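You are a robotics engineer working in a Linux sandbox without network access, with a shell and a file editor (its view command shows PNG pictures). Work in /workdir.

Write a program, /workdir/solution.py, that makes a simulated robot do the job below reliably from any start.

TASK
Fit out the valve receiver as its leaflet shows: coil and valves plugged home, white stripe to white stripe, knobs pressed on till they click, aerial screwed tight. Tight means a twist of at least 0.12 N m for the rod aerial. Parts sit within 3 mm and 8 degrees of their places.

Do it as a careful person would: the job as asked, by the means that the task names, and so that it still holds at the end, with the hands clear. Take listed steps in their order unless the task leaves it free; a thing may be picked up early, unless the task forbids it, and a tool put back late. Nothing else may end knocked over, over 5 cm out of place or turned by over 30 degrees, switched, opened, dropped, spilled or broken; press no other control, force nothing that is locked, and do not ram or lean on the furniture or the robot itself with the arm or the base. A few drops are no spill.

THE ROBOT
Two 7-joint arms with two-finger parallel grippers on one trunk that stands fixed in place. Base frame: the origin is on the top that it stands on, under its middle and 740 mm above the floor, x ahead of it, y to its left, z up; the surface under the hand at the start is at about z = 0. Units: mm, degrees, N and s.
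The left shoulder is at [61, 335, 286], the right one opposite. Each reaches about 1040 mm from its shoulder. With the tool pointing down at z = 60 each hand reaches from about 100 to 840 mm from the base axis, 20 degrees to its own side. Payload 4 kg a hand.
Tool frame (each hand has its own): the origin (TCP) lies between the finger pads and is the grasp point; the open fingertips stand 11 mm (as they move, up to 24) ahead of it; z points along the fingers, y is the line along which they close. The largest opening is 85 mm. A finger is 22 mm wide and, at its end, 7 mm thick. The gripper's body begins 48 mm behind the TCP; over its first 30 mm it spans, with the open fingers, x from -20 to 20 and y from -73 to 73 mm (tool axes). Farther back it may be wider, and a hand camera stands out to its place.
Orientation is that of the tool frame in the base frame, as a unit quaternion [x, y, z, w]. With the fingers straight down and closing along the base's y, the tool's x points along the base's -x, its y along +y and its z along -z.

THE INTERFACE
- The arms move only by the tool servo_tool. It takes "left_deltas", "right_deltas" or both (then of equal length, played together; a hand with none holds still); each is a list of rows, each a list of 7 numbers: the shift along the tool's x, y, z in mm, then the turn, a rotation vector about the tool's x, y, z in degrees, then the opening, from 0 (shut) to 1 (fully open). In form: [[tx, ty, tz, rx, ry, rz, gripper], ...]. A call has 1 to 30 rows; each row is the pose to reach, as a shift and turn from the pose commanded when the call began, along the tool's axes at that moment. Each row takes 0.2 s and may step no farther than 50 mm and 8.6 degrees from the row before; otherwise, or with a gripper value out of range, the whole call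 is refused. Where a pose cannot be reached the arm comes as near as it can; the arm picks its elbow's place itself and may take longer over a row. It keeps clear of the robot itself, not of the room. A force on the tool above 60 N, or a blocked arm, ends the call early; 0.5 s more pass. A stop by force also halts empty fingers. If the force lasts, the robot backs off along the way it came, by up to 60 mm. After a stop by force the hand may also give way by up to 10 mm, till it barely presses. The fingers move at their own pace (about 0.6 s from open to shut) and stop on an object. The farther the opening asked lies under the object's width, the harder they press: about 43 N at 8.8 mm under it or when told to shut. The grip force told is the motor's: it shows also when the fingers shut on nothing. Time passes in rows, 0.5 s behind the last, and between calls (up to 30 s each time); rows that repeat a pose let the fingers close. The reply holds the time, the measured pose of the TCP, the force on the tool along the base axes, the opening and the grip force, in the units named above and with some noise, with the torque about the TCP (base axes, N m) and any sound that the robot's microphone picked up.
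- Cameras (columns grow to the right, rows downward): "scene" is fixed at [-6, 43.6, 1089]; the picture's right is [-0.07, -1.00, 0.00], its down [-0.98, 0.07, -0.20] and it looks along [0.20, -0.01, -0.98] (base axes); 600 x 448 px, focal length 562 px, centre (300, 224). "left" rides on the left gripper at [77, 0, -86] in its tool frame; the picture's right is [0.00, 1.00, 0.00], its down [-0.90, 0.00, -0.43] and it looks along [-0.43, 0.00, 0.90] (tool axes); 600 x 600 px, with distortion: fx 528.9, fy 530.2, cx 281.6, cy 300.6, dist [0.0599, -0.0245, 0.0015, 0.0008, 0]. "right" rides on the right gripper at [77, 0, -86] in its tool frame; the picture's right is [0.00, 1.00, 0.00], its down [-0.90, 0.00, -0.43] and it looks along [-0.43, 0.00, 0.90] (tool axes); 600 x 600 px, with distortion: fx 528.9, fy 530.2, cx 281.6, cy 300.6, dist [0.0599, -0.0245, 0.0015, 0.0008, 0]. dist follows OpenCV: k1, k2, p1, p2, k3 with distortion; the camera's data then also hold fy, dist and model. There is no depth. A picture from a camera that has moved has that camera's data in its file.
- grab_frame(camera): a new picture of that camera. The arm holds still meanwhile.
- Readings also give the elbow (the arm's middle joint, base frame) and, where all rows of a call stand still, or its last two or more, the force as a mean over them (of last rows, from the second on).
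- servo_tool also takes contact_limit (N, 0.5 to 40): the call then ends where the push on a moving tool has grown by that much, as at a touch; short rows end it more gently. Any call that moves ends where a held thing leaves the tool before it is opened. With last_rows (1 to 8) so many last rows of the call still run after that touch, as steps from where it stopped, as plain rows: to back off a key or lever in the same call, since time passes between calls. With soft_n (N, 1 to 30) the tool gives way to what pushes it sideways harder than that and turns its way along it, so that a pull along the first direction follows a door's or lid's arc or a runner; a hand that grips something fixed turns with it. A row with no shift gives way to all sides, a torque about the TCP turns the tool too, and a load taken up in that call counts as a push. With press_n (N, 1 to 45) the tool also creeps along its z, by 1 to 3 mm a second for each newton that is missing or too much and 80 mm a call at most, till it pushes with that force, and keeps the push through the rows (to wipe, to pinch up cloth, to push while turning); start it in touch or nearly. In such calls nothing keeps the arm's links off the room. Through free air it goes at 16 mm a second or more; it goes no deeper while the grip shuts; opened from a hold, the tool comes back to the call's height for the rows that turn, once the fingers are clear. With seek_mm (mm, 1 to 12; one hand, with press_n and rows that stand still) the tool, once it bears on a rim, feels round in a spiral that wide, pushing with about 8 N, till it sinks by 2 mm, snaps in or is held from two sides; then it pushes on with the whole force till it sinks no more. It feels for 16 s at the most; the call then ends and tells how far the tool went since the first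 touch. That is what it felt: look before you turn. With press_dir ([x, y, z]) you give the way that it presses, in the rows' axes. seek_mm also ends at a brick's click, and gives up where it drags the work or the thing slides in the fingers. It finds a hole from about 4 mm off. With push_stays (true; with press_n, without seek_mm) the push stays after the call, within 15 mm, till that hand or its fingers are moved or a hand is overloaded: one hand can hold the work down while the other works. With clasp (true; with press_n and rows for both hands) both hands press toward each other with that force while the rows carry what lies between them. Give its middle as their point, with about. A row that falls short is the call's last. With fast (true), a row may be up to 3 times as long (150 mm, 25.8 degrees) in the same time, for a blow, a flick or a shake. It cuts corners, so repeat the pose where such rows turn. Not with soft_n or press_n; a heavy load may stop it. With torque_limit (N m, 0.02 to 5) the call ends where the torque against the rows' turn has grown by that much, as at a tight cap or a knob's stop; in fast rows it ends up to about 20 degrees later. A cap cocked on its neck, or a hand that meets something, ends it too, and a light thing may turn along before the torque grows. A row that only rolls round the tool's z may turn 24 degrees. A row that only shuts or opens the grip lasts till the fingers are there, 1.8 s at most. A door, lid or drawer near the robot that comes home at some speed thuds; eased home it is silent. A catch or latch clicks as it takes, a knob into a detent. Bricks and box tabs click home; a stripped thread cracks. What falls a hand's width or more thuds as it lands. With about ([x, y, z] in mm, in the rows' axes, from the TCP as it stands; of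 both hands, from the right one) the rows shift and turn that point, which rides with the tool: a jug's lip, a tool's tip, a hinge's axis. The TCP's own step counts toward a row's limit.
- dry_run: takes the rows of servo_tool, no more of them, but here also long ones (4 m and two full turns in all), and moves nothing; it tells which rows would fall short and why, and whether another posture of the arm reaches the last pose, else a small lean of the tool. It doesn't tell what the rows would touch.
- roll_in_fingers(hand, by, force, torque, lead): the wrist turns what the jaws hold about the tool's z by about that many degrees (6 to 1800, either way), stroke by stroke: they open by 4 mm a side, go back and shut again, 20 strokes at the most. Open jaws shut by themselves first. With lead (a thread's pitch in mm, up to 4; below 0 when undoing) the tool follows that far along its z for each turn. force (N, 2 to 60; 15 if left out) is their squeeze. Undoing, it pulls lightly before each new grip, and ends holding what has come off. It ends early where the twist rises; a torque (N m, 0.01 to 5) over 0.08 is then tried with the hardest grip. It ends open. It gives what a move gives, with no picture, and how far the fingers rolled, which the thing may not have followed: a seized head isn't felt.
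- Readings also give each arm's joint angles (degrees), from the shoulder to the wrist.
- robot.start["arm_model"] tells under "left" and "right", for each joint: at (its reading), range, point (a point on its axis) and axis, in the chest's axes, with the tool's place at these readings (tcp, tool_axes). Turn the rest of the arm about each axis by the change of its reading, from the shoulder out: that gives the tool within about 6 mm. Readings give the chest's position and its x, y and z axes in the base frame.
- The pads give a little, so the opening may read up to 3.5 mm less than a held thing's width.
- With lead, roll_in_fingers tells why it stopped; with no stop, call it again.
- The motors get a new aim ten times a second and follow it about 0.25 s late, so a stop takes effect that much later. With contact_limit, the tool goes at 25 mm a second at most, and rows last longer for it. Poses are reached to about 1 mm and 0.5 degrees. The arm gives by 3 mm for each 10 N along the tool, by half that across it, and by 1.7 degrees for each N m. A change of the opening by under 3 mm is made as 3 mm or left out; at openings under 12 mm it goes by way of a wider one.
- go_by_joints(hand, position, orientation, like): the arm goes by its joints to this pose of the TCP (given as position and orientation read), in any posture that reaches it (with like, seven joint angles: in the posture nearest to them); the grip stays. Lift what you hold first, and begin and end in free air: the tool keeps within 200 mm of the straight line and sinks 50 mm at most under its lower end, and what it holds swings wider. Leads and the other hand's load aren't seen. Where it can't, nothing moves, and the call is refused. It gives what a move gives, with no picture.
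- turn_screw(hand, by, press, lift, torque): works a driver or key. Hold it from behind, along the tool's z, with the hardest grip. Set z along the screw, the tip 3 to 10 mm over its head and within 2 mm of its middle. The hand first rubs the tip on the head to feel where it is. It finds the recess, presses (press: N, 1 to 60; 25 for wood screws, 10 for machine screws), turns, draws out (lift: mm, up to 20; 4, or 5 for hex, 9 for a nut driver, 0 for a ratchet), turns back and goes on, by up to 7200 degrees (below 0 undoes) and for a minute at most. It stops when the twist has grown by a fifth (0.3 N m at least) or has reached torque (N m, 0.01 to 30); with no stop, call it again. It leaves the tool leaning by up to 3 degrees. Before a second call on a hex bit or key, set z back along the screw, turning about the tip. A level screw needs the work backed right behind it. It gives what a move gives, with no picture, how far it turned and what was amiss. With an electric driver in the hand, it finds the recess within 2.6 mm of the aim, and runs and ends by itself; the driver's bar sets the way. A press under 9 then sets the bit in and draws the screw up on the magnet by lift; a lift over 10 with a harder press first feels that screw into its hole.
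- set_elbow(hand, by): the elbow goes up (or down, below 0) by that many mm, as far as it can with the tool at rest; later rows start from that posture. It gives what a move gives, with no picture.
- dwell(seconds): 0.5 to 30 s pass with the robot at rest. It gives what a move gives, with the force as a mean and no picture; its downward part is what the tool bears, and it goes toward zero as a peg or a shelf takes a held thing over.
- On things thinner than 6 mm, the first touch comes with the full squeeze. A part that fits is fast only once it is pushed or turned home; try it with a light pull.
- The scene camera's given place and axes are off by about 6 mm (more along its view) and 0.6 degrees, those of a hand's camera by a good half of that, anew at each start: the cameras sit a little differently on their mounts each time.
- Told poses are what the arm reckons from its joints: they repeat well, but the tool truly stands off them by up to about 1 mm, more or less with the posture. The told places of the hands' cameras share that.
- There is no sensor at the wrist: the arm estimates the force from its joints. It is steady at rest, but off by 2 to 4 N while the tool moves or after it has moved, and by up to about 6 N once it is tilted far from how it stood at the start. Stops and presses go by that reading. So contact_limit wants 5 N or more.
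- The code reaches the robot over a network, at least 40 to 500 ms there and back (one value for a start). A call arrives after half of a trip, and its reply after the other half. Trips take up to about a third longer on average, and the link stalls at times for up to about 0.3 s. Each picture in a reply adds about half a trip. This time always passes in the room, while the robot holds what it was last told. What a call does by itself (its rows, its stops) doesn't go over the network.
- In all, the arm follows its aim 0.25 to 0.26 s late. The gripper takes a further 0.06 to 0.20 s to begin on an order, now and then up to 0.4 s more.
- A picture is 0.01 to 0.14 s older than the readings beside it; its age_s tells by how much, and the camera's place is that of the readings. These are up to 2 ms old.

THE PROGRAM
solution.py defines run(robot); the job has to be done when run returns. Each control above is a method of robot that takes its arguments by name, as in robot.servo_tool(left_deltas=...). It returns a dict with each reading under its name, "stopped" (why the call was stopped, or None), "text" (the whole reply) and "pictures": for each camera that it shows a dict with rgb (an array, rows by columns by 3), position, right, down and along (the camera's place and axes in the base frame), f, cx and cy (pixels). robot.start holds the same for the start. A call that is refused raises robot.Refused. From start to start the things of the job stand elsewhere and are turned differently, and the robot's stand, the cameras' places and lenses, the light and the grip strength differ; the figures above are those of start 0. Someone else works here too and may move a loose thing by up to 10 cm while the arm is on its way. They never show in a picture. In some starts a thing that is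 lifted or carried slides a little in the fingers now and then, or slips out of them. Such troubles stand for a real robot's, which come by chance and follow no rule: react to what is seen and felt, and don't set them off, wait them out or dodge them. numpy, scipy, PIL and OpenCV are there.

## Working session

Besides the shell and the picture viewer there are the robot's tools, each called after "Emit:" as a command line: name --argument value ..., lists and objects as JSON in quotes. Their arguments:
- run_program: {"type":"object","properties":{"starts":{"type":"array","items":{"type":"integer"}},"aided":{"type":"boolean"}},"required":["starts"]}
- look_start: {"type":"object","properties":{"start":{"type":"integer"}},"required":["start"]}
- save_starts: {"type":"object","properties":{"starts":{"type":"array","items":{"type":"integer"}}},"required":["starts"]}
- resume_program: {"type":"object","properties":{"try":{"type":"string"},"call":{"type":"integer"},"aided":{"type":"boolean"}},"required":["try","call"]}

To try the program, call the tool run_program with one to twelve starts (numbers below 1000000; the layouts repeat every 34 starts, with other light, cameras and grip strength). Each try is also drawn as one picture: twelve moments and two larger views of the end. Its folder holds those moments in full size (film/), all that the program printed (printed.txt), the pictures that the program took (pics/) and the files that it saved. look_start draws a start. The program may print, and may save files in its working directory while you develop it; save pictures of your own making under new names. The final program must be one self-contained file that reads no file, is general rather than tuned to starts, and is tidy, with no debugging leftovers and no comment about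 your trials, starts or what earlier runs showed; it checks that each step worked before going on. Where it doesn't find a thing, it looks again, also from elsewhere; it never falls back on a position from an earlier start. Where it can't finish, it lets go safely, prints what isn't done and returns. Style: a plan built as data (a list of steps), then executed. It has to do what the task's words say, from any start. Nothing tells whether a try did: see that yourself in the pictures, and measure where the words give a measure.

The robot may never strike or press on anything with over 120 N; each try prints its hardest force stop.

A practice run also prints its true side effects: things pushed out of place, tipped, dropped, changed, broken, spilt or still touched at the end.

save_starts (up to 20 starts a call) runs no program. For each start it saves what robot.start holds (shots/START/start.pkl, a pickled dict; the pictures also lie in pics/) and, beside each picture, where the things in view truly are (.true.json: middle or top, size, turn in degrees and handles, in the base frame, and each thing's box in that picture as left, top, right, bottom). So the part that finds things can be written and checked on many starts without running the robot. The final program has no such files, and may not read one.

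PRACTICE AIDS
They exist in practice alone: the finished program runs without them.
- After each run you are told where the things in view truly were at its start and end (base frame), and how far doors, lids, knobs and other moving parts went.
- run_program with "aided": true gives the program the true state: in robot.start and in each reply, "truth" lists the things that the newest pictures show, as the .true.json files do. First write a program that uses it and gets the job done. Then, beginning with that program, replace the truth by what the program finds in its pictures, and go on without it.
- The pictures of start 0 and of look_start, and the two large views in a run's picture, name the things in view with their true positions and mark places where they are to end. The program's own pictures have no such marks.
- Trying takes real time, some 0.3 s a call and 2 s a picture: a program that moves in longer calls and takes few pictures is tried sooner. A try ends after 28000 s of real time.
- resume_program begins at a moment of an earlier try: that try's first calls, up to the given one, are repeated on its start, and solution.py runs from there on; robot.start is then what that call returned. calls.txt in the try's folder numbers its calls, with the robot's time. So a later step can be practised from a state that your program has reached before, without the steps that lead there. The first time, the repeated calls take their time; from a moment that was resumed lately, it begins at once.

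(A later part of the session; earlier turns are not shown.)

```bash
cd /workdir && cat dev/s6_hand.py
```

```text
# ---------------------------------------------------------------------------------------------
# Moving a hand
# ---------------------------------------------------------------------------------------------

CRUISE = 220.0  # above everything that stands on the table
SWIVELS = (0, 25, -25, 50, -50, 75, -75)
BERTH = 20.0  # what the robot's own guard keeps between the arms
GIVE = 0.3  # mm by which the arm gives for each newton


def aimed(eye, along, up):
    """The tool's pose at which its camera stands at the eye and looks along a direction."""
    return frame(eye, along, np.cross(along, up)) @ inverse(CAMERA)


class Hand:
    """One arm with its gripper, its camera and what it holds."""

    def __init__(self, robot, side, scene):
        self.robot, self.side, self.scene = robot, side, scene
        self.arm = Arm(robot.start["arm_model"][side], np.array(robot.start["chest position"]))
        self.sign = 1 if side == "left" else -1
        self.other, self.mount, self.opening, self.snapped = None, np.eye(4), FULL_OPENING, False
        self.part, self.hold = None, None  # what it holds, and that thing's pose in the tool's frame
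        self.read(robot.start)
        self.aim = self.pose  # the pose last commanded

    def read(self, reply):
        self.pose = pose(reply[f"{self.side}_position"],
                         Rotation.from_quat(reply[f"{self.side}_orientation"]).as_matrix())
        self.joints, self.force = np.array(reply[f"{self.side}_joint angles"]), np.array(reply[f"{self.side}_force"])
        self.width, self.twist = reply[f"{self.side}_grip_width"], reply[f"{self.side}_ft_torque"][2]

    def command(self, name, **arguments):
        """Give the robot an order, and notice what is heard and what has left the fingers."""
        try:
            reply = getattr(self.robot, name)(**arguments)
        except self.robot.Refused as refusal:
            raise Refusal(f"the {self.side} arm refused a move: {refusal}") from refusal
        self.read(reply)
        self.other.read(reply)
        self.aim = self.pose
        self.snapped |= any(sound in reply["text"].partition("heard:")[2] for sound in ("snap", "click"))
        if "leant on" in reply["text"]:
            print(f"The {self.side} arm has touched something.")
        for hand in (self, self.other):
            if hand.part and hand.width < 0.5 * hand.part.width(hand.part.crown, hand.part.crown + 30):
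                part, hand.part = hand.part, None
                raise Trouble(f"the {part.name} slipped out of the {hand.side} hand")
        return reply

    def look(self):
        view = View(self.side, self.robot.grab_frame(camera=self.side)["pictures"][self.side], self.mount)
        other = self.other
        return view.behind(moved(finger_solids(self.width), self.pose) + other.arm.links(other.joints)
                           + moved(finger_solids(other.width) + PALM, other.pose))

    def past_load(self, view):
        """The view with the held part hiding what lies behind it."""
        return view.behind(moved(self.part.solids, self.pose @ self.hold) if self.part else [])

    def carried(self, view):
        """The view as it stands to the tool."""
        return view.at(inverse(self.pose) @ view.pose)

    # Its shape among the other things

    def solids(self):
        """What the other hand has to keep clear of."""
        load = moved(self.part.solids, self.hold) if self.part else []
        return (self.arm.base() + self.arm.links(self.joints, BERTH)
                + moved(finger_solids(self.width) + PALM + load, self.pose))

    def body(self):
        """The balls that move with the tool, in its frame."""
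        rows = hand_balls(round(self.width))
        return np.vstack([rows, placed(self.part.balls, self.hold)]) if self.part else rows

    def beyond_own_arm(self):
        return self.scene.solids() + MAST + self.other.solids()

    def surroundings(self):
        return self.beyond_own_arm() + self.arm.base()

    def links_gap(self, joints, solids):
        """The room around the links; the elbow needs more where the wrist nears its stop, for it then strays."""
        elbow = np.r_[self.arm.forward(joints)[1][3], 70 + 40 * (abs(joints[6]) > 158)]
        return clearance(np.vstack([balls(self.arm.links(joints)), elbow]), solids, 10)

    def glides(self, joints, goals, solids, spare):
        """Whether the arm can go on from these joint angles through the goals in straight lines."""
        for goal in goals:
            joints = self.arm.follow(goal, joints)
            if not self.arm.allows(joints, spare) or self.links_gap(joints, solids) < 2 * spare:
                return False
        return True

    def posture(self, goals, solids):
        """Joint angles for the first of the goals from which the arm can go on through the others, or None."""
        for swivel in SWIVELS:
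            joints = self.arm.posture(goals[0], swivel)
            if joints is not None and self.glides(joints, goals, solids, 2.5):
                return joints
        return None

    def can_pass(self, goals):
        """Whether the arm can go through the goals while the other one waits somewhere."""
        other, fixed = self.other, self.scene.solids() + MAST + self.other.arm.base()
        return self.posture(goals, fixed) is not None and any(
            self.posture(goals, fixed + other.solids_at(rest, BERTH)) is not None for rest in other.rests())

    def raised(self, place, height=CRUISE):
        """The pose straight above, at which the hand and its load are no lower than the height."""
        rows = placed(self.body(), place)
        return shift(z=max(0.0, height - (rows[:, 2] - rows[:, 3]).min())) @ place

    def rests(self):
        """Poses in which the hand can wait beside the board, the usual one first."""
        board, side = (shift(340), 330) if self.scene.board is None else (self.scene.board, 420)
        places = apply(board, [(x, side * self.sign, z) for x, z in ((-10, 330), (170, 330), (170, 450), (-130, 450))])
        return [pointing_down(place, self.arm.outward(place)) for place in places]

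    def solids_at(self, place, berth=BERTH / 2):
        """The hand and the arm's links as they would be at a pose."""
        joints = self.arm.posture(place)
        links = [] if joints is None else self.arm.links(joints, berth)
        return links + moved(finger_solids(FULL_OPENING) + PALM, place)

    # Long ways, by the joints

    def free_between(self, start, end):
        """Whether the arm can go evenly by its joints from one posture to another."""
        steps = np.linspace(start, end, 3 + int(np.abs(end - start)[:6].max() / 2 + abs(end[6] - start[6]) / 10))
        tools = [self.arm.forward(joints)[0] for joints in steps]
        gaps, solids = clearance(placed(self.body(), tools), self.surroundings(), 20), self.beyond_own_arm()
        least = min(5, self.links_gap(start, solids) - 2)
        return (gaps.min() > min(gaps[0], gaps[-1], 20) - 2
                and all(self.links_gap(joints, solids) > least for joints in steps[3::4]))

    def route(self, stops, onward):
        """Postures for the stops if the way through them is free, else None."""
        postures, solids = [self.joints], self.beyond_own_arm()
        for stop in stops:
            joints = self.posture([stop, *onward] if stop is stops[-1] else [stop], solids)
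            if joints is None or not self.free_between(postures[-1], joints):
                return None
            postures.append(joints)
        return postures[1:]

    def guard_allows(self, goal):
        """Ask the robot whether some posture of the arm reaches the pose."""
        way = inverse(self.aim) @ goal
        row = [*map(float, np.r_[way[:3, 3], rotation_vector(way)]), self.opening / FULL_OPENING]
        return "no clear posture" not in self.robot.dry_run(**{f"{self.side}_deltas": [row]})["text"]

    def swing(self, goal, joints):
        """Go by the joints to a pose, a wide turn in two halves."""
        change = np.abs(joints - self.joints).max()
        if change > 170:
            halfway = (joints + self.joints) / 2
            self.swing(self.arm.forward(halfway)[0], halfway)
        if change > 1.5:
            self.command("go_by_joints", hand=self.side, position=goal[:3, 3].tolist(), like=joints.tolist(),
                         orientation=Rotation.from_matrix(goal[:3, :3]).as_quat().tolist())
            self.keep_aim(goal)

    def ways(self, goal):
        """Lists of stops on the way to a pose, the shortest first."""
        yield []
        tops = [(self.raised(self.pose, height), self.raised(goal, height)) for height in (CRUISE, CRUISE + 60)]
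        for here, there in tops:
            yield from ([there], [here], [here, there])
        places = [(400, 100 * self.sign, 360), (330, -50 * self.sign, 420)]
        for via in [pointing_down(place, self.arm.outward(place)) for place in places] + self.rests():
            for here, there in tops:
                yield from ([via], [here, via], [via, there], [here, via, there])

    def travel(self, goal, onward=()):
        """Go through free air to a pose from which the onward ones can be reached, over the top if need be."""
        for way in self.ways(goal) if self.posture([goal, *onward], self.beyond_own_arm()) is not None else ():
            postures = self.route(way + [goal], onward)
            if postures is not None:
                with contextlib.suppress(Refusal):
                    for stop, joints in zip(way + [goal], postures):
                        self.swing(stop, joints)
                    return self.settle(goal)
                if not self.guard_allows(goal):
                    break
        raise Trouble(f"the {self.side} arm finds no free way")

    def park(self, goals=()):
        """Wait at the side, leaving room for the other hand to go to its goals."""
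        rests = self.rests()
        if goals:
            needed = balls([solid for goal in goals for solid in self.other.solids_at(goal)])
            rests.sort(key=lambda rest: -clearance(needed, self.solids_at(rest), 40.0))
        if apart(self.pose, rests[0])[0] > 20:
            self.travel(rests[0])

    # Short ways, in straight lines

    def keep_aim(self, aim):
        if max(apart(self.pose, aim)) < 1.4:
            self.aim = aim

    def rows(self, rows, **options):
        """Play rows of shifts and turns; returns whether they were stopped."""
        rows = [[*map(float, row), self.opening / FULL_OPENING] for row in rows]
        return bool(self.command("servo_tool", **{f"{self.side}_deltas": rows}, **options)["stopped"])

    def slide(self, goal, step=35.0, **options):
        """Go straight towards a pose, by so many mm in each row; returns whether the hand was stopped."""
        start, way = self.aim, inverse(self.aim) @ goal
        distance, angle = apart(start, goal)
        count = min(29, max(1, math.ceil(distance / step), math.ceil(angle / 6)))
        shares = np.r_[np.arange(1, count + 1) / count, 1]
        stopped = self.rows(shares[:, None] * np.r_[way[:3, 3], rotation_vector(way)], **options)
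        gone = (inverse(start) @ self.pose)[:3, 3] @ way[:3, 3] / max(distance, 1) ** 2
        self.keep_aim(between(start, goal, gone) if stopped else goal)
        return stopped

    def settle(self, goal, step=35.0):
        """Go straight to a pose and make sure of being there."""
        for _ in range(3):
            if max(apart(self.aim, goal)) < 0.05 or self.slide(goal, step):
                break
        if max(apart(self.pose, goal)) > 2.5:
            raise Trouble(f"the {self.side} hand did not get where it should")

    def touch_down(self, goal, step=5.0, force=6.0):
        """Go straight towards a pose till the same touch is felt twice; returns how far short of it the hand is."""
        for tries in range(5):
            before = self.pose
            if not self.slide(goal, step, contact_limit=force) or (tries and apart(before, self.pose)[0] < 2):
                break
        return apart(self.pose, goal)[0]

    def strain(self, goal, step):
        """Aim at a pose that the hand may be kept from reaching; returns whether it was stopped."""
        stopped = self.slide(goal, step)
        if not stopped:
            self.aim = goal
        return stopped

    def push(self, direction, force, reach):
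        """Push ever harder till something snaps, the force is met or the reach is used up.

        The arm bends aside under the load, so the aim yields to what is felt across the push.
        """
        start = self.pose
        for _ in range(14):
            missing, across = force + self.force @ direction, self.force - (self.force @ direction) * direction
            left = reach - (self.pose - start)[:3, 3] @ direction
            if self.snapped or missing < 2.5 or left < 0:
                return
            step = min(4.0, GIVE * missing, left + 1) * direction + GIVE / 2 * across * (np.linalg.norm(across) > 3.5)
            if self.strain(pose(step) @ self.aim, 1.5):
                return

    def ease_off(self, direction):
        lead = (self.aim - self.pose)[:3, 3] @ direction
        if lead > 1:
            self.strain(pose((1 - lead) * direction) @ self.aim, 4.0)

    def press_along(self, move, force):
        """From a touch below the fingertips, press on with a force and move sideways."""
        self.strain(shift(z=-GIVE * force) @ self.aim, 1.0)
        self.slide(pose(move) @ self.aim, 2.0)

    def feel_for_hole(self, direction):
        self.rows(np.zeros((6, 6)), press_n=14, seek_mm=4, press_dir=(direction @ self.pose[:3, :3]).tolist())

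    def withdraw(self, back=60.0):
        """Back out along the fingers if there is little room, and rise above the things on the table."""
        if back and clearance(placed(self.body(), self.pose), self.surroundings()) < 25:
            self.slide(self.aim @ shift(z=-back))
        if apart(self.aim, self.raised(self.aim))[0] > 1:
            self.slide(self.raised(self.aim))

    # The fingers

    def set_jaws(self, opening):
        opening, aim = min(opening, FULL_OPENING), self.aim
        if opening != self.opening:
            self.opening = opening
            self.rows(np.zeros((1, 6)))
            self.aim = aim

    def grip(self, part, place, width):
        """Shut the fingers on a part that should be so wide between them."""
        self.set_jaws(0)
        if not max(3, width - 6) < self.width < width + 4:
            self.set_jaws(width + 14)
            raise Trouble(f"the {self.side} hand did not get hold of the {part.name}")
        self.part, self.hold = part, inverse(self.pose) @ place
        height, centred = self.held_at(), (1, 0, 1)
        self.hold = frame(apply(self.hold, height * UP) * centred, self.hold[:3, 2] * centred,
                          self.hold[:3, 0]) @ shift(z=-height)

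    def held_at(self):
        """The height on the held part that is nearest to the pads."""
        return apply(inverse(self.hold), (0, 0, fingertip(self.width) - 11))[2]

    def holds_from_above(self):
        return self.hold[2, 2] < -0.8

    def release(self, spare=12.0):
        self.part = None
        self.set_jaws(self.width + spare)
```

```bash
cd /workdir && sed -n 1,290p dev/s8_job.py
```

```text
# ---------------------------------------------------------------------------------------------
# The job
# ---------------------------------------------------------------------------------------------

SEARCH_ORDER = [RED, ORANGE_KNOB, COIL, AERIAL, GOLD, CREAM_KNOB, SILVER, CLEAR]  # the plainest first
SURVEY = [("left", 310), ("right", -450), ("right", -200), ("left", 50)]  # which camera looks from which y
OUTLOOKS = [(340, 0), (400, 20), (400, -15)]  # from which x, and how many degrees back towards the robot
LINE_UP = 100.0  # how far above its place a part is brought first
MISSED = 11.0  # a part that stands prouder than this has missed its holes or its shaft
ENTERED = 7.5  # below this it has found them
STANDS = 6.0  # below this it stands by itself
ROLL_TWIST = 0.17  # N m at which the aerial has run down its thread
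TEST_TWIST = 0.15  # N m, a quarter more than counts as tight


def glimpse(part, hold, view):
    """The fit of a held part in one view of the hand's own camera."""
    return fit(part, hold, [view], (2, 2, 2, 2, 2, 0))


class Job:
    def __init__(self, robot):
        self.scene = Scene()
        self.left, self.right = self.hands = [Hand(robot, side, self.scene) for side in ("left", "right")]
        self.left.other, self.right.other = self.right, self.left
        self.failed_grasps, self.overview, self.doubts = [], [], collections.Counter()

    # Looking

    def look_over_table(self, x, lean):
        """Pictures of the whole table from high above."""
        views = []
        for side, y in SURVEY:
            hand = getattr(self, side)
            if abs(y - hand.other.pose[1, 3]) < 330:
                hand.other.park()
            hand.travel(aimed((x, y, 500), turn(y=lean)[:3, :3] @ -UP, (1, 0, 0)))
            if not hand.part:
                hand.set_jaws(FULL_OPENING)
            views.append(hand.past_load(hand.look()))
        return views

    def find_receiver(self):
        for outlook in OUTLOOKS:
            self.overview = self.look_over_table(*outlook)
            if self.scene.find_board(self.overview) and self.scene.find_cabinet(self.overview):
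                return
        raise Trouble("the receiver is not to be seen")

    def calibrate(self):
        """Find how each camera sits on its hand, by turning the hand over the cabinet."""
        scene, views, slack = self.scene, [], (3, 3, 1.5, 1, 1, 1)
        for hand in self.hands:
            hand.other.park()
            middle, own = np.r_[scene.cabinet[:2, 3], CRUISE + 30], []
            for swing in sorted((-110, 0, 110), key=lambda swing: swing * hand.sign):
                hand.travel(pointing_down(middle, hand.arm.outward(middle) + swing))
                own.append(hand.look())
            own = self.remount({hand.side: scene.camera_offset(own)}, own)
            found = scene.fit_cabinet(scene.cabinet, own, slack, (3, 0.4), (3, 2, 1, 0.5))
            if found.support < OUTLINE_SEEN:
                hand.mount = np.eye(4)
                self.find_receiver()
                raise Trouble(f"the {hand.side} camera does not show the cabinet where it should")
            scene.cabinet = found.pose
            views += self.remount(found.mounts, own)
        found = scene.fit_cabinet(scene.cabinet, views + self.overview, slack, (3, 0.4), (2, 1, 0.5, 0.3))
        if found.support >= OUTLINE_SEEN:
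            scene.cabinet = found.pose
            self.remount(found.mounts, [])

    def remount(self, mounts, views):
        """Correct the cameras' places on the hands, and the views that were taken with them."""
        for side, mount in mounts.items():
            getattr(self, side).mount = getattr(self, side).mount @ mount
        self.overview, views = ([view.at(view.pose @ mounts.get(view.camera, np.eye(4))) for view in group]
                                for group in (self.overview, views))
        return views

    def find_parts(self):
        self.scene.find_board(self.overview)
        missing = [part for part in SEARCH_ORDER if not self.scene.find(part, self.overview)]
        if missing:
            views = self.look_over_table(*OUTLOOKS[1])
            for part in missing:
                self.scene.find(part, views)

    def find_again(self, part):
        """Look over the table from one outlook after another, till the part shows plainly."""
        scene, all_views = self.scene, []
        for outlook, needed in zip(OUTLOOKS, (PART_PLAIN, PART_PLAIN, -math.inf)):
            views = self.look_over_table(*outlook)
            all_views += views
            if not scene.confirm_cabinet(views):
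                scene.find_cabinet(views)
            for other in SEARCH_ORDER:
                if other in scene.loose and max(scene.in_sight(other, view) for view in views) > 0.6:
                    if not scene.confirm(other, views):
                        del scene.loose[other]
                if other is not part and other not in scene.seated and other not in scene.loose:
                    scene.find(other, views)
            if any(scene.find(part, group, (BOARD_TOP, CABINET_TOP + PANEL), needed) for group in (views, all_views)):
                return
        raise Trouble(f"the {part.name} is not to be seen")

    def look_twice(self, hand, place, onward=()):
        """Pictures from beside a pose and from the pose itself, so that depth can be told."""
        sides = [pose(80 * unit(way * place[:3, axis] * (1, 1, 0))) @ place for axis in (1, 0) for way in (1, -1)]
        sides = [side for side in sides if clearance(placed(hand.body(), side), hand.surroundings()) > 15
                 and hand.posture([side, place], hand.beyond_own_arm()) is not None]
        views = []
        for side in sides:
            with contextlib.suppress(Trouble):
                hand.travel(side, [place])
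                views.append(hand.look())
                break
        hand.travel(place, onward)
        return views + [hand.look()]

    # Getting hold of a part

    def holder(self, part):
        return next((hand for hand in self.hands if hand.part is part), None)

    def fitters(self, part):
        """The hands that reach the part's place."""
        tools = np.array([pointing_down(apply(self.scene.seat(part), (part.crown + rise) * UP))
                          for rise in (15, 25 + LINE_UP)])
        return [hand for hand in self.hands if hand.arm.reaches(tools).all()] or self.hands

    def choose_grasp(self, part, before=None):
        """A grasp from which the part can go on to its place, or else one to move it into the open with."""
        place, failed = self.scene.loose[part], self.failed_grasps
        pickers = [hand if upright(place) else hand.other for hand in self.fitters(part)]
        choices = [(best_grasp(part, place, pickers, False, failed, before), 0)]
        if choices[0][0] is None or choices[0][0].cost > 40:
            choices.append((best_grasp(part, place, self.hands, True, failed, before), 20))
            choices.append((best_shove(part, place, self.hands, failed, before) if lying(place) else None, 30))
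        choices = [(grasp.cost + bother, grasp) for grasp, bother in choices if grasp]
        if not choices:
            failed.clear()
            self.scene.doubt(part)
            raise Trouble(f"there is no room to take hold of the {part.name}")
        return min(choices, key=lambda choice: choice[0])[1]

    def see_closely(self, part, views):
        """Bring what is in sight up to date, and make sure of the part."""
        scene = self.scene
        if scene.gone_from(part, views[-1]):
            del views[:-1]
        scene.refresh(views)
        if not scene.confirm(part, views) and not scene.find(part, views):
            scene.doubt(part)
            raise Trouble(f"the {part.name} is not where it was")

    def close_in(self, part):
        """Bring a hand to just above the part, looking on the way; returns the grasp."""
        grasp = self.choose_grasp(part)

        def stands(views):
            """Plan the grasp afresh; tells whether the hand can go straight on to it."""
            nonlocal grasp
            self.see_closely(part, views)
            before, grasp = grasp, self.choose_grasp(part, grasp)
            return (grasp.hand is hand and max(apart(before.tool, grasp.tool)) < 30
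                    and hand.glides(hand.joints, grasp.stops(), self.scene.solids(), 0.5))

        for _ in range(12):
            hand = grasp.hand
            hand.other.park([grasp.hover(), grasp.tool])
            hand.set_jaws(grasp.opening)
            self.failed_grasps.append(grasp)
            if not all(hand.guard_allows(goal) for goal in grasp.stops()):
                grasp = self.choose_grasp(part)
                continue
            views = self.look_twice(hand, grasp.hover(), [grasp.above(), grasp.tool])
            self.failed_grasps.pop()
            if stands(views):
                hand.set_jaws(grasp.opening)
                hand.settle(grasp.hover())
                hand.settle(grasp.above())
                if stands(views + [hand.look()]):
                    return grasp
                hand.withdraw(0)
        raise Trouble(f"the {part.name} keeps turning up elsewhere")

    def pick_up(self, part):
        """Lift a loose part, or shove it aside where the fingers have no room yet."""
        scene = self.scene
        if part not in scene.loose:
            self.find_again(part)
        grasp = self.close_in(part)
        hand = grasp.hand
        self.failed_grasps.append(grasp)
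        hand.set_jaws(grasp.opening)
        hand.settle(grasp.above())
        if grasp.rolls:
            hand.settle(shift(z=15) @ grasp.tool)
            hand.touch_down(shift(z=-5) @ grasp.tool, 1.5, 5.0)
            hand.press_along(grasp.shove, 8.0)
            scene.loose[part] = pose(grasp.shove / 2) @ scene.loose[part]
        elif hand.touch_down(grasp.tool, force=8) > 3:
            raise Trouble(f"something is in the way of the fingers at the {part.name}")
        elif grasp.shove is not None:
            hand.touch_down(pose(grasp.shove) @ grasp.tool, 3.0, 5.0)
            hand.slide(pose(-SHOVE_GAP * unit(grasp.shove)) @ hand.aim, 4.0)
            scene.loose[part] = pose((hand.pose - grasp.tool)[:3, 3] * (1, 1, 0)) @ scene.loose[part]
        else:
            try:
                hand.grip(part, scene.loose[part], grasp.width)
            except Trouble:
                scene.doubt(part)
                raise
            del scene.loose[part], scene.letdowns[part][:]
        self.failed_grasps.clear()
        hand.slide(shift(z=25) @ hand.aim, 8)
        hand.withdraw(0)

    def put_down(self, hand):
        part = hand.part
        hand.other.park()
        tool = spot_for(hand)
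        hand.travel(hand.raised(tool), [tool])
        hand.settle(shift(z=35) @ tool)
        hand.touch_down(shift(z=-8) @ tool, 2.0, 5.0)
        self.scene.loose[part] = hand.pose @ hand.hold
        hand.release(20)
        hand.withdraw()

    def check_hold(self, hand, views, loose=(0.0, 0.0)):
        """Bring the part's pose in the hand up to date from views taken at the hand's present pose."""
        part, views = hand.part, [hand.carried(view) for view in views]
        pads = shift(z=fingertip(hand.width) - 11)
        best = None
        for slid, swung in [(0, 0), (0, 12), (0, -12), (8, 0), (-8, 0), (0, 25), (0, -25), (16, 0), (-16, 0)]:
            guess = pads @ turn(y=swung) @ inverse(pads) @ hand.hold @ shift(z=slid)
            found = fit(part, guess, views, (2, 2, 3, 3, 3, 0), loose)
            if best is None or found.support > best.support + 0.03:
                best = found
        if best.support < 0.25:
            raise Trouble(f"the {part.name} does not show in the {hand.side} hand")
        hand.hold = right_way_round(part, best.pose, views)

    def hand_over(self, giver):
        """The other hand takes the part by its crown."""
        taker, part = giver.other, giver.part
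        self.check_hold(giver, [giver.look()])
        solids = self.scene.solids() + MAST
        meeting = next((place for place in meetings(giver) if clearance(placed(giver.body(), place), solids) > 10
                        and giver.posture([place], solids) is not None and taking(giver, place)), None)
        if meeting is None:
            return self.put_down(giver)
        taker.park()
        giver.travel(meeting)
        grasp = taking(giver, meeting)
        taker.set_jaws(grasp.opening)
        taker.travel(grasp.tool @ shift(z=part.crown - part.length - 25), [grasp.tool])
        self.check_hold(giver, [giver.look(), taker.look()], (0.7, 0.1))
        grasp = taking(giver, giver.pose, taker.pose[:3, 0])
        if grasp is None or apart(taker.pose, grasp.tool)[1] > 40:
            raise Trouble(f"the {part.name} has shifted in the {giver.side} hand")
        taker.settle(grasp.tool @ shift(z=part.crown - part.length - 10))
        if taker.touch_down(grasp.tool, force=8) > 3:
            raise Trouble(f"something is in the way of the fingers at the {part.name}")
        taker.grip(part, giver.pose @ giver.hold, grasp.width)
        giver.release(30)
        giver.slide(giver.aim @ shift(z=-50))

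    def fetch(self, part):
        """Get the part into a hand that holds it from above and reaches its place; returns that hand."""
        for _ in range(12):
            hand = self.holder(part)
            if hand is None:
                self.pick_up(part)
            elif hand.holds_from_above() and hand in self.fitters(part):
                return hand
            elif not hand.holds_from_above() and hand.held_at() < part.waist + 8 and hand.other in self.fitters(part):
                self.hand_over(hand)
            else:
                self.put_down(hand)
        raise Trouble(f"the {part.name} cannot be taken by its top")

    def inspect(self, hand):
        """Show the held part to the other camera from all sides, to find its foot and, on a valve, its stripe.

        Returns how the part showed at the outset in the hand's own camera.
        """
        part, viewer, own, views = hand.part, hand.other, None, []
```

```bash
cd /workdir && sed -n 290,560p dev/s8_job.py
```

```text
        part, viewer, own, views = hand.part, hand.other, None, []
        show = frame(STAGE, (0, hand.sign, 1), (-1, 0, 0))
        shows = [show @ turn(z=spin) @ turn(y=180) @ shift(z=-hand.hold[2, 3]) for spin in (-135, -45, 45, 135)]
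        if hand.joints[6] > 0:
            shows.reverse()
        if max(np.linalg.norm(each.pose[:3, 3] - STAGE) for each in self.hands) > 150:
            viewer.park()
            hand.travel(shows[0])
        viewer.set_jaws(FULL_OPENING)
        viewer.travel(frame(apply(show, (0, 0, -5)), (0, hand.sign, -1), -show[:3, 2]) @ shift(z=-62))
        for place in shows:
            hand.travel(place)
            own = own or hand.carried(hand.look())
            views.append(hand.carried(viewer.look()))
        found = best_of(fit(part, hand.hold @ shift(z=slid), views, (2, 2, 20, 3, 3, 0), (1.5, 0.3))
                        for slid in (0, -6, 6, -12))
        if found.support < 0.4:
            self.check_hold(hand, [hand.look(), viewer.look()], (0.7, 0.1))
            raise Trouble(f"the {part.name} has shifted in the {hand.side} hand")
        if part.kind == "valve":
            azimuth = stripe_azimuth(found.pose, found.views)
            if azimuth is None:
                raise Trouble(f"the stripe of the {part.name} does not show")
            plain, keyed = found, dataclasses.replace(part, keyed=True)
            found = fit(keyed, plain.pose @ turn(z=azimuth + 90), plain.views, (1, 1, 1, 1, 1, 3), (1.0, 0.2),
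                        (1.0, 0.6, 0.35))
            if found.support < plain.support - 0.04:
                raise Trouble(f"the pins of the {part.name} do not go with its stripe")
        hand.hold = found.pose
        return glimpse(part, hand.hold, own)

    # Putting a part in its place

    def check_slip(self, hand, view, before):
        """Make sure that the part's foot still shows where it did at its inspection."""
        now = glimpse(hand.part, before.pose, hand.carried(view))
        old, new = (found.views[0].sees(found.pose[None, :3, 3])[0] for found in (before, now))
        moved_by = np.linalg.norm(new - old)
        if (moved_by > 2.3 or now.support < 0.5 * before.support) and self.doubts[hand.part] < 3:
            self.doubts[hand.part] += 1
            raise Trouble(f"the {hand.part.name} has shifted in the {hand.side} hand")

    def line_up(self, hand):
        """Bring the held part to just above its place; returns the tool's pose with the part at home."""
        part, scene, views = hand.part, self.scene, []
        inspected = None if part.kind == "knob" else self.inspect(hand)
        hand.other.park([pointing_down(apply(scene.seat(part), rise * UP)) for rise in (60, 60 + LINE_UP)])
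        yaws = [0] if part.kind == "valve" else range(0, 360, 10)
        tools = [scene.seat(part) @ turn(z=yaw) @ inverse(hand.hold) for yaw in yaws]
        try:
            turned = inverse(scene.seat(part)) @ roomiest(hand, tools, hand.width + 12, part, LINE_UP) @ hand.hold
        except Trouble:
            self.put_down(hand)
            raise

        def tool(rise):
            return scene.seat(part) @ shift(z=rise) @ turned @ inverse(hand.hold)

        hand.travel(tool(LINE_UP), [tool(0)])
        for rise in (LINE_UP, 40):
            hand.settle(tool(rise))
            view, before = hand.look(), scene.cabinet
            if inspected:
                self.check_slip(hand, view, inspected)
            else:
                self.check_hold(hand, [view])
            if not hand.holds_from_above():
                raise Trouble(f"the {part.name} is the wrong way up in the {hand.side} hand")
            views.append(hand.past_load(view))
            if not scene.confirm_cabinet(views) or apart(before, scene.cabinet)[0] > 8:
                hand.withdraw(0)
                self.find_receiver()
                raise Trouble("the cabinet is not where it was")
        hand.settle(tool(24))
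        return tool(0)

    def standing_proud(self, hand, askew=0.0):
        """How high the held part is over its place; a share of how far it is beside the place may count as well."""
        x, y, z = (inverse(self.scene.seat(hand.part)) @ hand.pose @ hand.hold)[:3, 3]
        return z + askew * math.hypot(x, y)

    def bear_down(self, hand, forces, lowest):
        """Push towards a height over the cabinet with one force after another till something snaps, then ease off.

        A cabinet that overhangs the board rocks under the load, and the hand has to go along with it.
        """
        scene, down = self.scene, -self.scene.cabinet[:3, 2]
        for force in forces:
            before = scene.cabinet
            hand.push(down, force, scene.height(hand.pose) - lowest)
            if hand.snapped:
                break
            scene.confirm_cabinet([hand.past_load(hand.look())])
            if apart(before, scene.cabinet)[0] > SHIFTED:
                along = scene.cabinet @ inverse(before) @ hand.aim
                hand.strain(pose((hand.aim - along)[:3, 3] @ down * down) @ along, 2.0)
        hand.ease_off(down)

    def let_go(self, hand):
        self.scene.seated.append(hand.part)
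        hand.release()
        hand.slide(shift(z=30) @ hand.aim, 10)
        hand.withdraw(0)
        self.scene.confirm_cabinet([hand.look()])

    def push_home(self, part):
        """Plug in a valve or press on a knob."""
        hand = self.fetch(part)
        home = self.line_up(hand)
        lowest = self.scene.height(home) - (2.5 if part.kind == "knob" else 7)
        hand.snapped = False
        hand.touch_down(home, 2.0)
        self.bear_down(hand, [14], lowest)
        if not hand.snapped and self.standing_proud(hand) > ENTERED:
            hand.feel_for_hole(-self.scene.cabinet[:3, 2])
        if not hand.snapped and self.standing_proud(hand, askew=0.5) < MISSED:
            self.bear_down(hand, [26, 34, 40], lowest)
        if not hand.snapped:
            self.check_hold(hand, [hand.look()])
            if self.standing_proud(hand) > STANDS:
                hand.slide(shift(z=30) @ hand.aim, 8)
                raise Trouble(f"the {part.name} does not go into its place")
        self.let_go(hand)
        if not hand.snapped:
            self.press_down(hand, part)

    def press_down(self, hand, part):
        """Press a part that stands in its place home with the shut fingertips."""
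        scene = self.scene
        scene.seated.remove(part)
        scene.loose[part] = scene.seat(part) @ shift(z=3)
        tool = upright_over(hand, part, part.length, 0)
        hand.set_jaws(0)
        hand.travel(shift(z=50) @ tool, [tool])
        hand.settle(shift(z=20) @ tool)
        hand.touch_down(shift(z=-3) @ tool, 2.0)
        self.bear_down(hand, [14, 30, 44, 52], scene.height(tool) - 7)
        proud = (inverse(scene.seat(part)) @ hand.pose)[2, 3] - fingertip(0) - part.length
        hand.slide(shift(z=30) @ hand.aim, 10)
        hand.withdraw(0)
        scene.confirm_cabinet([hand.look()])
        if not hand.snapped and abs(proud) > 1.8:
            raise Trouble(f"the {part.name} does not go home")
        del scene.loose[part]
        scene.seated.append(part)

    def set_on_stud(self, part):
        hand = self.fetch(part)
        hand.touch_down(self.line_up(hand), 1.5, 5.0)
        if not 0.5 < self.standing_proud(hand) < MISSED:
            hand.slide(shift(z=30) @ hand.aim, 8)
            raise Trouble(f"the {part.name} does not sit on its stud")
        self.scene.seated.append(part)
        hand.release(18)
        return hand

    def screw_on(self, part):
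        if part in self.scene.seated:
            hand = min(self.fitters(part), key=lambda hand: apart(hand.pose, self.scene.seat(part))[0])
        else:
            hand = self.set_on_stud(part)
        grip = upright_over(hand, part, part.crown, 7)
        hand.withdraw(0)
        hand.other.park()
        hand.set_jaws(25)
        hand.travel(shift(z=60) @ grip, [grip])
        try:
            self.run_down(hand, part, grip)
            self.tighten(hand, part, grip)
        finally:
            hand.set_jaws(25)
        hand.withdraw(0)

    def run_down(self, hand, part, grip):
        """Roll the aerial down its thread, turn by turn, till it stiffens."""
        for turns in range(10):
            hand.settle(shift(z=max(0, 5 - turns)) @ grip, 15)
            reply = hand.command("roll_in_fingers", hand=hand.side, by=360, force=30, torque=ROLL_TWIST, lead=1.0)
            hand.opening = hand.width
            if apart(hand.pose, grip)[1] > 100:
                hand.slide(hand.aim @ turn(z=math.copysign(90, hand.joints[6])))
            if "on nothing" in reply["text"]:
                self.scene.seated.remove(part)
                raise Trouble(f"the {part.name} is not on its stud")
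            if turns >= 3 and (reply["strokes"] > 5 or "stopped" in reply["text"]):
                return

    def tighten(self, hand, part, grip):
        """Turn the aerial on with the full grip till it keeps holding against the twist, then till the fingers slip."""
        def stroke(**options):
            hand.set_jaws(17)
            hand.settle(grip @ turn(z=-20))
            hand.set_jaws(0)
            if hand.width < 3:
                self.scene.seated.remove(part)
                raise Trouble(f"the {part.name} is not on its stud")
            return hand.slide(grip @ turn(z=20), **options)

        held = 0
        for _ in range(30):
            held = held + 1 if stroke(torque_limit=TEST_TWIST) else 0
            if held == 3:
                stroke()
                stroke()
                return
        raise Trouble(f"the {part.name} does not hold against {TEST_TWIST} N m")

    def clear_hands(self):
        for hand in self.hands:
            hand.withdraw()
        for hand in self.hands:
            hand.park()

    def recover(self, afresh):
        """Take the hands out of harm's way; to begin afresh, they put down what they hold."""
        for hand in sorted(self.hands, key=lambda hand: hand.part is not None):
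            hand.withdraw(0 if hand.part else 60)
        for hand in self.hands if afresh else ():
            if hand.part:
                self.put_down(hand)
            hand.park()


PLAN = [
    ("find the receiver", Job.find_receiver),
    ("calibrate the cameras", Job.calibrate),
    ("find the parts", Job.find_parts),
    ("plug in the green coil", Job.push_home, COIL),
    ("plug in the red valve", Job.push_home, RED),
    ("plug in the gold valve", Job.push_home, GOLD),
    ("plug in the silver valve", Job.push_home, SILVER),
    ("plug in the clear valve", Job.push_home, CLEAR),
    ("press on the cream knob", Job.push_home, CREAM_KNOB),
    ("press on the orange knob", Job.push_home, ORANGE_KNOB),
    ("screw on the aerial", Job.screw_on, AERIAL),
    ("take the hands clear", Job.clear_hands),
]
TRIES = 12


def attempt(job, action, *arguments):
    """Try a step till it has worked; returns whether it has."""
    for tries in range(1, TRIES + 1):
        try:
            action(job, *arguments)
            return True
        except Trouble as trouble:
            print(f"Trouble: {trouble}.")
            with contextlib.suppress(Trouble):
                job.recover(afresh=tries % 4 == 0)
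    return False


def run(robot):
    job = Job(robot)
    for done, (_, action, *arguments) in enumerate(PLAN):
        if not attempt(job, action, *arguments):
            with contextlib.suppress(Trouble):
                job.clear_hands()
            print("Not done: " + "; ".join(name for name, *_ in PLAN[done:]) + ".")
            return
    print("The receiver is fitted out.")
```

```bash
cd /workdir && cat tmp/t52.py; echo ------; cat tmp/cols.py; echo ------; cat tmp/ovl.py; echo -----; cat dev/wrap.py; echo ----; cat dev/rp.py; echo; cat tmp/S; cat tmp/L
```

```text
import sys; sys.path.insert(0,'tmp')
from ovl import *
import collections
mode=sys.argv[1]
if 'c' in mode: exec(open('tmp/cols.py').read())
R=collections.defaultdict(list)
for f in FILES:
    S,V=load(f)
    if nm(f)=='36': S.loose[m.CREAM_KNOB]=m.shift(295,232,9)
    if 'b' in mode:
        g=np.array([(x,y,9) for x in range(-160,161,10) for y in range(-370,371,10) if not(abs(x)<125 and 205<abs(y)<285)],float)
        for cam in ('left','right'):
            t=[]
            for v in S.clear_of_others(None,V):
                if v.camera==cam: px,ok=v.sees(m.apply(S.board,g)); t.append(m.sample(v.tones,px)[ok])
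            c=(np.median(np.vstack(t),0)-(0.09,0.19,0))*(1,1,0)
            for v in V:
                if v.camera==cam: v.tones=v.tones-c.astype(np.float32)
    for p,T in S.loose.items():
        W=S.clear_of_others(p,V); G=S.guesses(p,W,9)
        if p.kind!='knob': G+=[S.board@m.shift(*h,25) for h in m.RACK_HOLES+[m.AERIAL_PEG]]
        F=[m.judge(p,g,W) for g in G]; mid=lambda T:m.apply(T,p.middle*m.UP)
        tr=max([s for s,P in F if np.linalg.norm(mid(P)-mid(T))<12],default=0); fa=max([s for s,P in F if np.linalg.norm(mid(P)-mid(T))>45 and S.could_rest(p,P)],default=0)
        R[p.name].append((tr,fa,nm(f)))
for k,v in R.items():
    print(mode,k[:6],'median %.2f'%np.median([x[0] for x in v]),'low',*[f'{x[2]}:{x[0]:.2f}' for x in sorted(v)[:5]],'| false',*[f'{x[2]}:{x[1]:.2f}' for x in sorted(v,key=lambda x:-x[1])[:4]])
------
m.COLOURS.update({"green": ((-0.60, 0.45, -0.35), (0.28, 0.28, 0.8)), "orange": ((0.54, 0.58, 0.05), (0.17, 0.33, 0.7)),
 "cream": ((0.05, 0.16, 0.5), (0.09, 0.12, 0.35)), "glass": ((0.0, 0.13, -0.3), (0.11, 0.14, 0.5)), "black": ((0.04, 0.05, -0.75), (0.13, 0.15, 0.45)),})
------
import sys,glob,pickle,os; sys.path.insert(0,'/workdir/dev')
from rp import *
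m=module('/workdir/dev/sol.py'); np.set_printoptions(suppress=True,precision=2,linewidth=200)
NAME={p.name:p for p in m.PARTS}
def load(f):
    d=pickle.load(open(f,'rb')); S=m.Scene(); S.board,S.leaflet,S.cabinet=d['board'],d['leaflet'],d['cabinet']; S.loose={NAME[k]:T for k,T in d['loose'].items()}
    V=[]
    for x in d['views']:
        v=m.View.__new__(m.View); v.__dict__.update(x); v.rgb=v.rgb.astype(np.float32); v.tones=v.tones_of(v.rgb); V.append(v)
    return S,V
FILES=[f for f in sorted(glob.glob('/workdir/tmp/ov/*.pkl')) if '030_start15' not in f and '030_start8' not in f]
def nm(f): return os.path.basename(f)[9:-4]
-----


# ======================= DEV ONLY =======================
import pickle as _pk, time as _time, traceback as _tb, builtins as _bi
np.set_printoptions(suppress=True, precision=1, linewidth=200)
_LOG = []; _T = [0.0]; _DEPTH = [0]; _STOP_AFTER = globals().get('_STOP_AFTER')
def log(*a): _LOG.append(f"{_T[0]:6.1f} " + '  ' * _DEPTH[0] + ' '.join(str(x) for x in a))
def _six(T): return np.r_[T[:3, 3], rotation_vector(T)]
class _Rec:
    def __init__(s, robot):
        s.r = robot; s.start = robot.start; s.Refused = robot.Refused; s.calls = []; s.truth = {}
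    def __getattr__(s, name):
        def call(**k):
            try: r = getattr(s.r, name)(**k)
            except s.Refused as e:
                s.calls.append((name, k, str(e))); log('REFUSED', name, e); raise
            _T[0] = r.get('t', _T[0])
            q = dict(r); q['pictures'] = {c: {a: b for a, b in p.items() if a != 'rgb'} for c, p in r.get('pictures', {}).items()}
            s.calls.append((name, k, q))
            if name == 'dry_run': log(f'#{len(s.calls)} dry', r['text'][-90:])
            elif name != 'grab_frame':
                h = k.get('hand') or ('left' if 'left_deltas' in k else 'right')
                extra = [l[:110] for l in r['text'].split('\n') if not l.startswith(('left', 'right', 'chest', 't:'))]
                opts = {a: b for a, b in k.items() if a in ('contact_limit', 'press_n', 'seek_mm', 'by', 'torque_limit')}
                log(f'#{len(s.calls)}', name[:5], h[0], np.array(r[h + '_position']), 'J', np.round(r[h + '_joint angles']).astype(int), 'F', np.array(r[h + '_force']), 'w', r[h + '_grip_width'], r[h + '_gripper_force'], 'tz', r[h + '_ft_torque'][2], opts or '', *extra)
            else: log(f'#{len(s.calls)} pic', k['camera'])
            return r
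        return call
def _trace(cls, name, after=None):
    f = getattr(cls, name)
    def g(*a, **k):
        lab = ' '.join(getattr(x, 'name', None) or getattr(x, 'side', '') for x in a if isinstance(x, (Part, Hand)))
        if after is None: log('>', name, lab); _DEPTH[0] += 1
        try: r = f(*a, **k)
        except Trouble as e:
            if not getattr(e, 'seen', 0): e.seen = 1; log('TROUBLE', e)
            raise
        finally:
            if after is None: _DEPTH[0] -= 1
        if after: log(name, lab, after(r, *a))
        return r
    g.__name__ = name; setattr(cls, name, g)
_fit0 = fit
FITS = []
def fit(shape, start, views, *a, **k):
    r = _fit0(shape, start, views, *a, **k); _fit0.last = r; FITS.append((shape, start, r, len(_LOG))); del FITS[:-1]; return r
def _sc(part, S, V): return f"{judge(part, S.loose[part], S.clear_of_others(part, V))[0]:.2f} {S.loose[part][:3, 3]} {np.round(S.loose[part][:3, 2] * 100).astype(int)}" if part in S.loose else '-'
for _n in 'find_receiver calibrate find_parts find_again close_in pick_up put_down hand_over inspect line_up push_home plug_in press_on screw_on clear_hands recover set_on_stud run_down tighten check_seats press_down look_twice'.split():
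    if hasattr(Job, _n): _trace(Job, _n)
_trace(Scene, 'find', lambda r, S, p, V, *a: f'{r} ' + _sc(p, S, V))
_trace(Scene, 'confirm', lambda r, S, p, V: f'{r} ' + _sc(p, S, V))
_trace(Scene, 'find_cabinet', lambda r, S, V: f'{r} {_six(S.cabinet) if r else 0}')
_trace(Scene, 'confirm_cabinet', lambda r, S, V: f'{_fit0.last.support:.2f} {_six(S.cabinet)}')
_trace(Job, 'choose_grasp', lambda g, J, p, *a: f'{g.hand.side} cost {g.cost:.0f} {"" if g.shove is None else (g.shove, g.rolls)} w {g.width:.0f}/{g.opening:.0f} at {g.tool[:3, 3]} lean {angle_between(g.tool[:3, 2], -UP):.0f} on part {(inverse(J.scene.loose[p]) @ g.tool)[:3, 3]}')
_trace(Job, 'check_hold', lambda r, J, h, *a: f'{h.hold[:3, 3]} {np.round(h.hold[:3, 2] * 100, 1)}')
_trace(Job, 'standing_proud', lambda r, J, h, *a: _six(inverse(J.scene.seat(h.part)) @ h.pose @ h.hold))
def _slip(r, J, h, view, before):
    now = _fit0.last; old, new = (f.views[0].sees(f.pose[None, :3, 3])[0] for f in (before, now))
    return f'{np.linalg.norm(new - old):.1f} {now.support:.2f} {before.support:.2f}'
_trace(Job, 'check_slip', _slip)
_trace(Hand, 'ease_off', lambda r, h, d: f'fingertip height {(inverse(h.scene.cabinet) @ h.pose)[2, 3] - fingertip(h.width):.1f}')
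_trace(Job, 'inspect', lambda r, J, h: f'{h.hold[:3, 3]} {np.round(h.hold[:3, 2] * 100, 1)}')
_sa0 = stripe_azimuth
def stripe_azimuth(*a):
    r = _sa0(*a); log('stripe', r); return r
PLAN[:] = [(n, getattr(Job, a.__name__), *r) for n, a, *r in PLAN]
if _STOP_AFTER: del PLAN[_STOP_AFTER:]
#EXP
_run0 = run; _init0 = Job.__init__; JOB = []
def _init(s, r): _init0(s, r); JOB.append(s)
Job.__init__ = _init
def print(*a):
    log('PRINT', *a); _bi.print(f'[{_T[0]:.0f}]', *a)
def run(robot, save=True):
    rec = _Rec(robot); t0 = _time.process_time()
    try: _run0(rec)
    except Exception: print(_tb.format_exc()[-900:])
    finally:
        if save:
            open('log.txt', 'w').write('\n'.join(_LOG))
            st = dict(robot.start); st['pictures'] = {}
            S = JOB[0].scene
            _pk.dump(dict(start=st, calls=rec.calls, scene=(S.board, S.leaflet, S.cabinet, {p.name: T for p, T in S.loose.items()}), mounts=[h.mount for h in JOB[0].hands]), open('rec.pkl', 'wb'))
        _bi.print(f'cpu {_time.process_time() - t0:.0f} t {_T[0]:.0f}')
----
"""offline replay: exec(open) the run's own solution.py (or current dev source) against its recorded replies"""
import sys,pickle,glob,cv2,numpy as np,types,os
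sys.path.insert(0,'/workdir/dev'); sys.path.insert(0,'/workdir/tmp')
from mont import mont
class Refused(Exception): pass
class End(BaseException): pass
class Replay:
    Refused=Refused
    def __init__(s,d,upto=None):
        s.d=d; r=pickle.load(open(d+'/rec.pkl','rb')); s.start=r['start']; s.calls=r['calls']; s.n=0; s.upto=upto or len(s.calls)
        s.files=sorted((f for f in glob.glob(d+'/pics/*.png') if not os.path.basename(f).startswith('000_')),key=lambda f:int(os.path.basename(f).split('_')[0])); s.k=0
    def __getattr__(s,name):
        def call(**k):
            if s.n>=s.upto: raise End
            n,a,r=s.calls[s.n]; s.n+=1
            if n!=name: print('DIVERGED at',s.n,n,name); raise End
            if isinstance(r,str): raise Refused(r)
            r=dict(r); r['pictures']={c:dict(p) for c,p in r['pictures'].items()}
            for c,p in r['pictures'].items():
                p['rgb']=cv2.imread(s.files[s.k])[...,::-1]; s.k+=1
            return r
        return call
def module(path):
    m=types.ModuleType('m'); sys.modules['m']=m; exec(compile(open(path).read(),path,'exec'),m.__dict__); return m
def draw(m,shape,T,v,size=300,half=75,text=''):
    L=v.at(m.inverse(T)@v.pose); P,D=shape.edges(L.pose[:3,3]); uv,ok=L.sees(P)
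    c0=np.array([[0,0,shape.middle]]); c=L.sees(c0)[0][0]; h=half*v.focal[0]/np.linalg.norm(L.pose[:3,3]-c0); s=size/2/h
    im=cv2.warpAffine(v.rgb[...,::-1].astype(np.uint8),np.array([[s,0,size/2-s*c[0]],[0,s,size/2-s*c[1]]]),(size,size),flags=cv2.INTER_CUBIC)
    for u,o in zip((uv-c)*s+size/2,ok): cv2.circle(im,(int(u[0]*8),int(u[1]*8)),3,(0,255,0) if o else (0,0,255),-1,cv2.LINE_AA,3)
    cv2.putText(im,text,(3,12),0,0.42,(0,255,255),1)
    return im
def fits(d,upto=None,keep=lambda n,shape,fn:True):
    """replays and returns the module and all fits as (call number, caller, shape, start, result, views)"""
    m=module(d+'/solution.py'); R=Replay(d,upto); out=[]; f0=m._fit0
    def f(shape,start,views,*a,**k):
        r=f0(shape,start,views,*a,**k); fr=sys._getframe(2); names=[]
        while fr and len(names)<4: names.append(fr.f_code.co_name); fr=fr.f_back
        fn='<'.join(names)
        if keep(R.n,shape,fn): out.append((R.n,fn,shape,start,r,views))
        return r
    m._fit0=f; m._bi=types.SimpleNamespace(print=lambda *a:None)
    try: m.run(R,save=False)
    except End: pass
    return m,out
if __name__=='__main__':
    d=sys.argv[1]; ns=[int(x) for x in sys.argv[2].split(',')]; name=sys.argv[3]; half=float(sys.argv[4]) if len(sys.argv)>4 else 70
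    m,F=fits(d,max(ns),lambda n,s,fn:n in ns and name in getattr(s,'name','cab') and '_sc' not in fn)
    ims=[]
    for n in ns:
        c=[f for f in F if f[0]==n]
        if c:
            f=c[-1] if 'check_hold' not in c[-1][1] else max(c,key=lambda f:f[4].support)
            ims+=[draw(m,f[2],f[4].pose,v,400,half,f'#{n} {f[1][:24]} {f[4].support:.2f}') for v in f[4].views[-4:]]
    mont(ims,min(4,len(ims)),'/workdir/tmp/a.png')

#!/bin/bash
for d in /workdir/runs/$1_*; do f=$d/log.txt; echo "$(basename $d) leant $(grep -c leant $f) snaps $(grep -c 'heard:.*\(snap\|click\)' $f) thud $(grep -c 'heard:.*thud' $f) crack $(grep -c 'crack' $f) press_down $(grep -c '> press_down' $f) put_down $(grep -c '> put_down' $f) seek $(grep -c seek_mm $f) refused $(grep -c REFUSED $f) rolls $(grep -c 'roll_' $f) tq $(grep -c 'torque_limit' $f) other: $(grep -o 'stopped.*' $f | grep -v 'asked\|it sank\|held thing left' | cut -c1-70 | sort | uniq -c | tr '\n' ';')"; done
#!/bin/bash
# L run start t0 t1 [width]
awk -v a=$3 -v b=$4 '$1>=a && $1<=b' /workdir/runs/$1_start$2/log.txt | sed -E 's/ +/ /g; s/\[ /[/g; s/ \]/]/g; s/contact_limit/cl/; s/stopped in row.*as was asked.*/STOP/' | cut -c1-${5:-140}
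```

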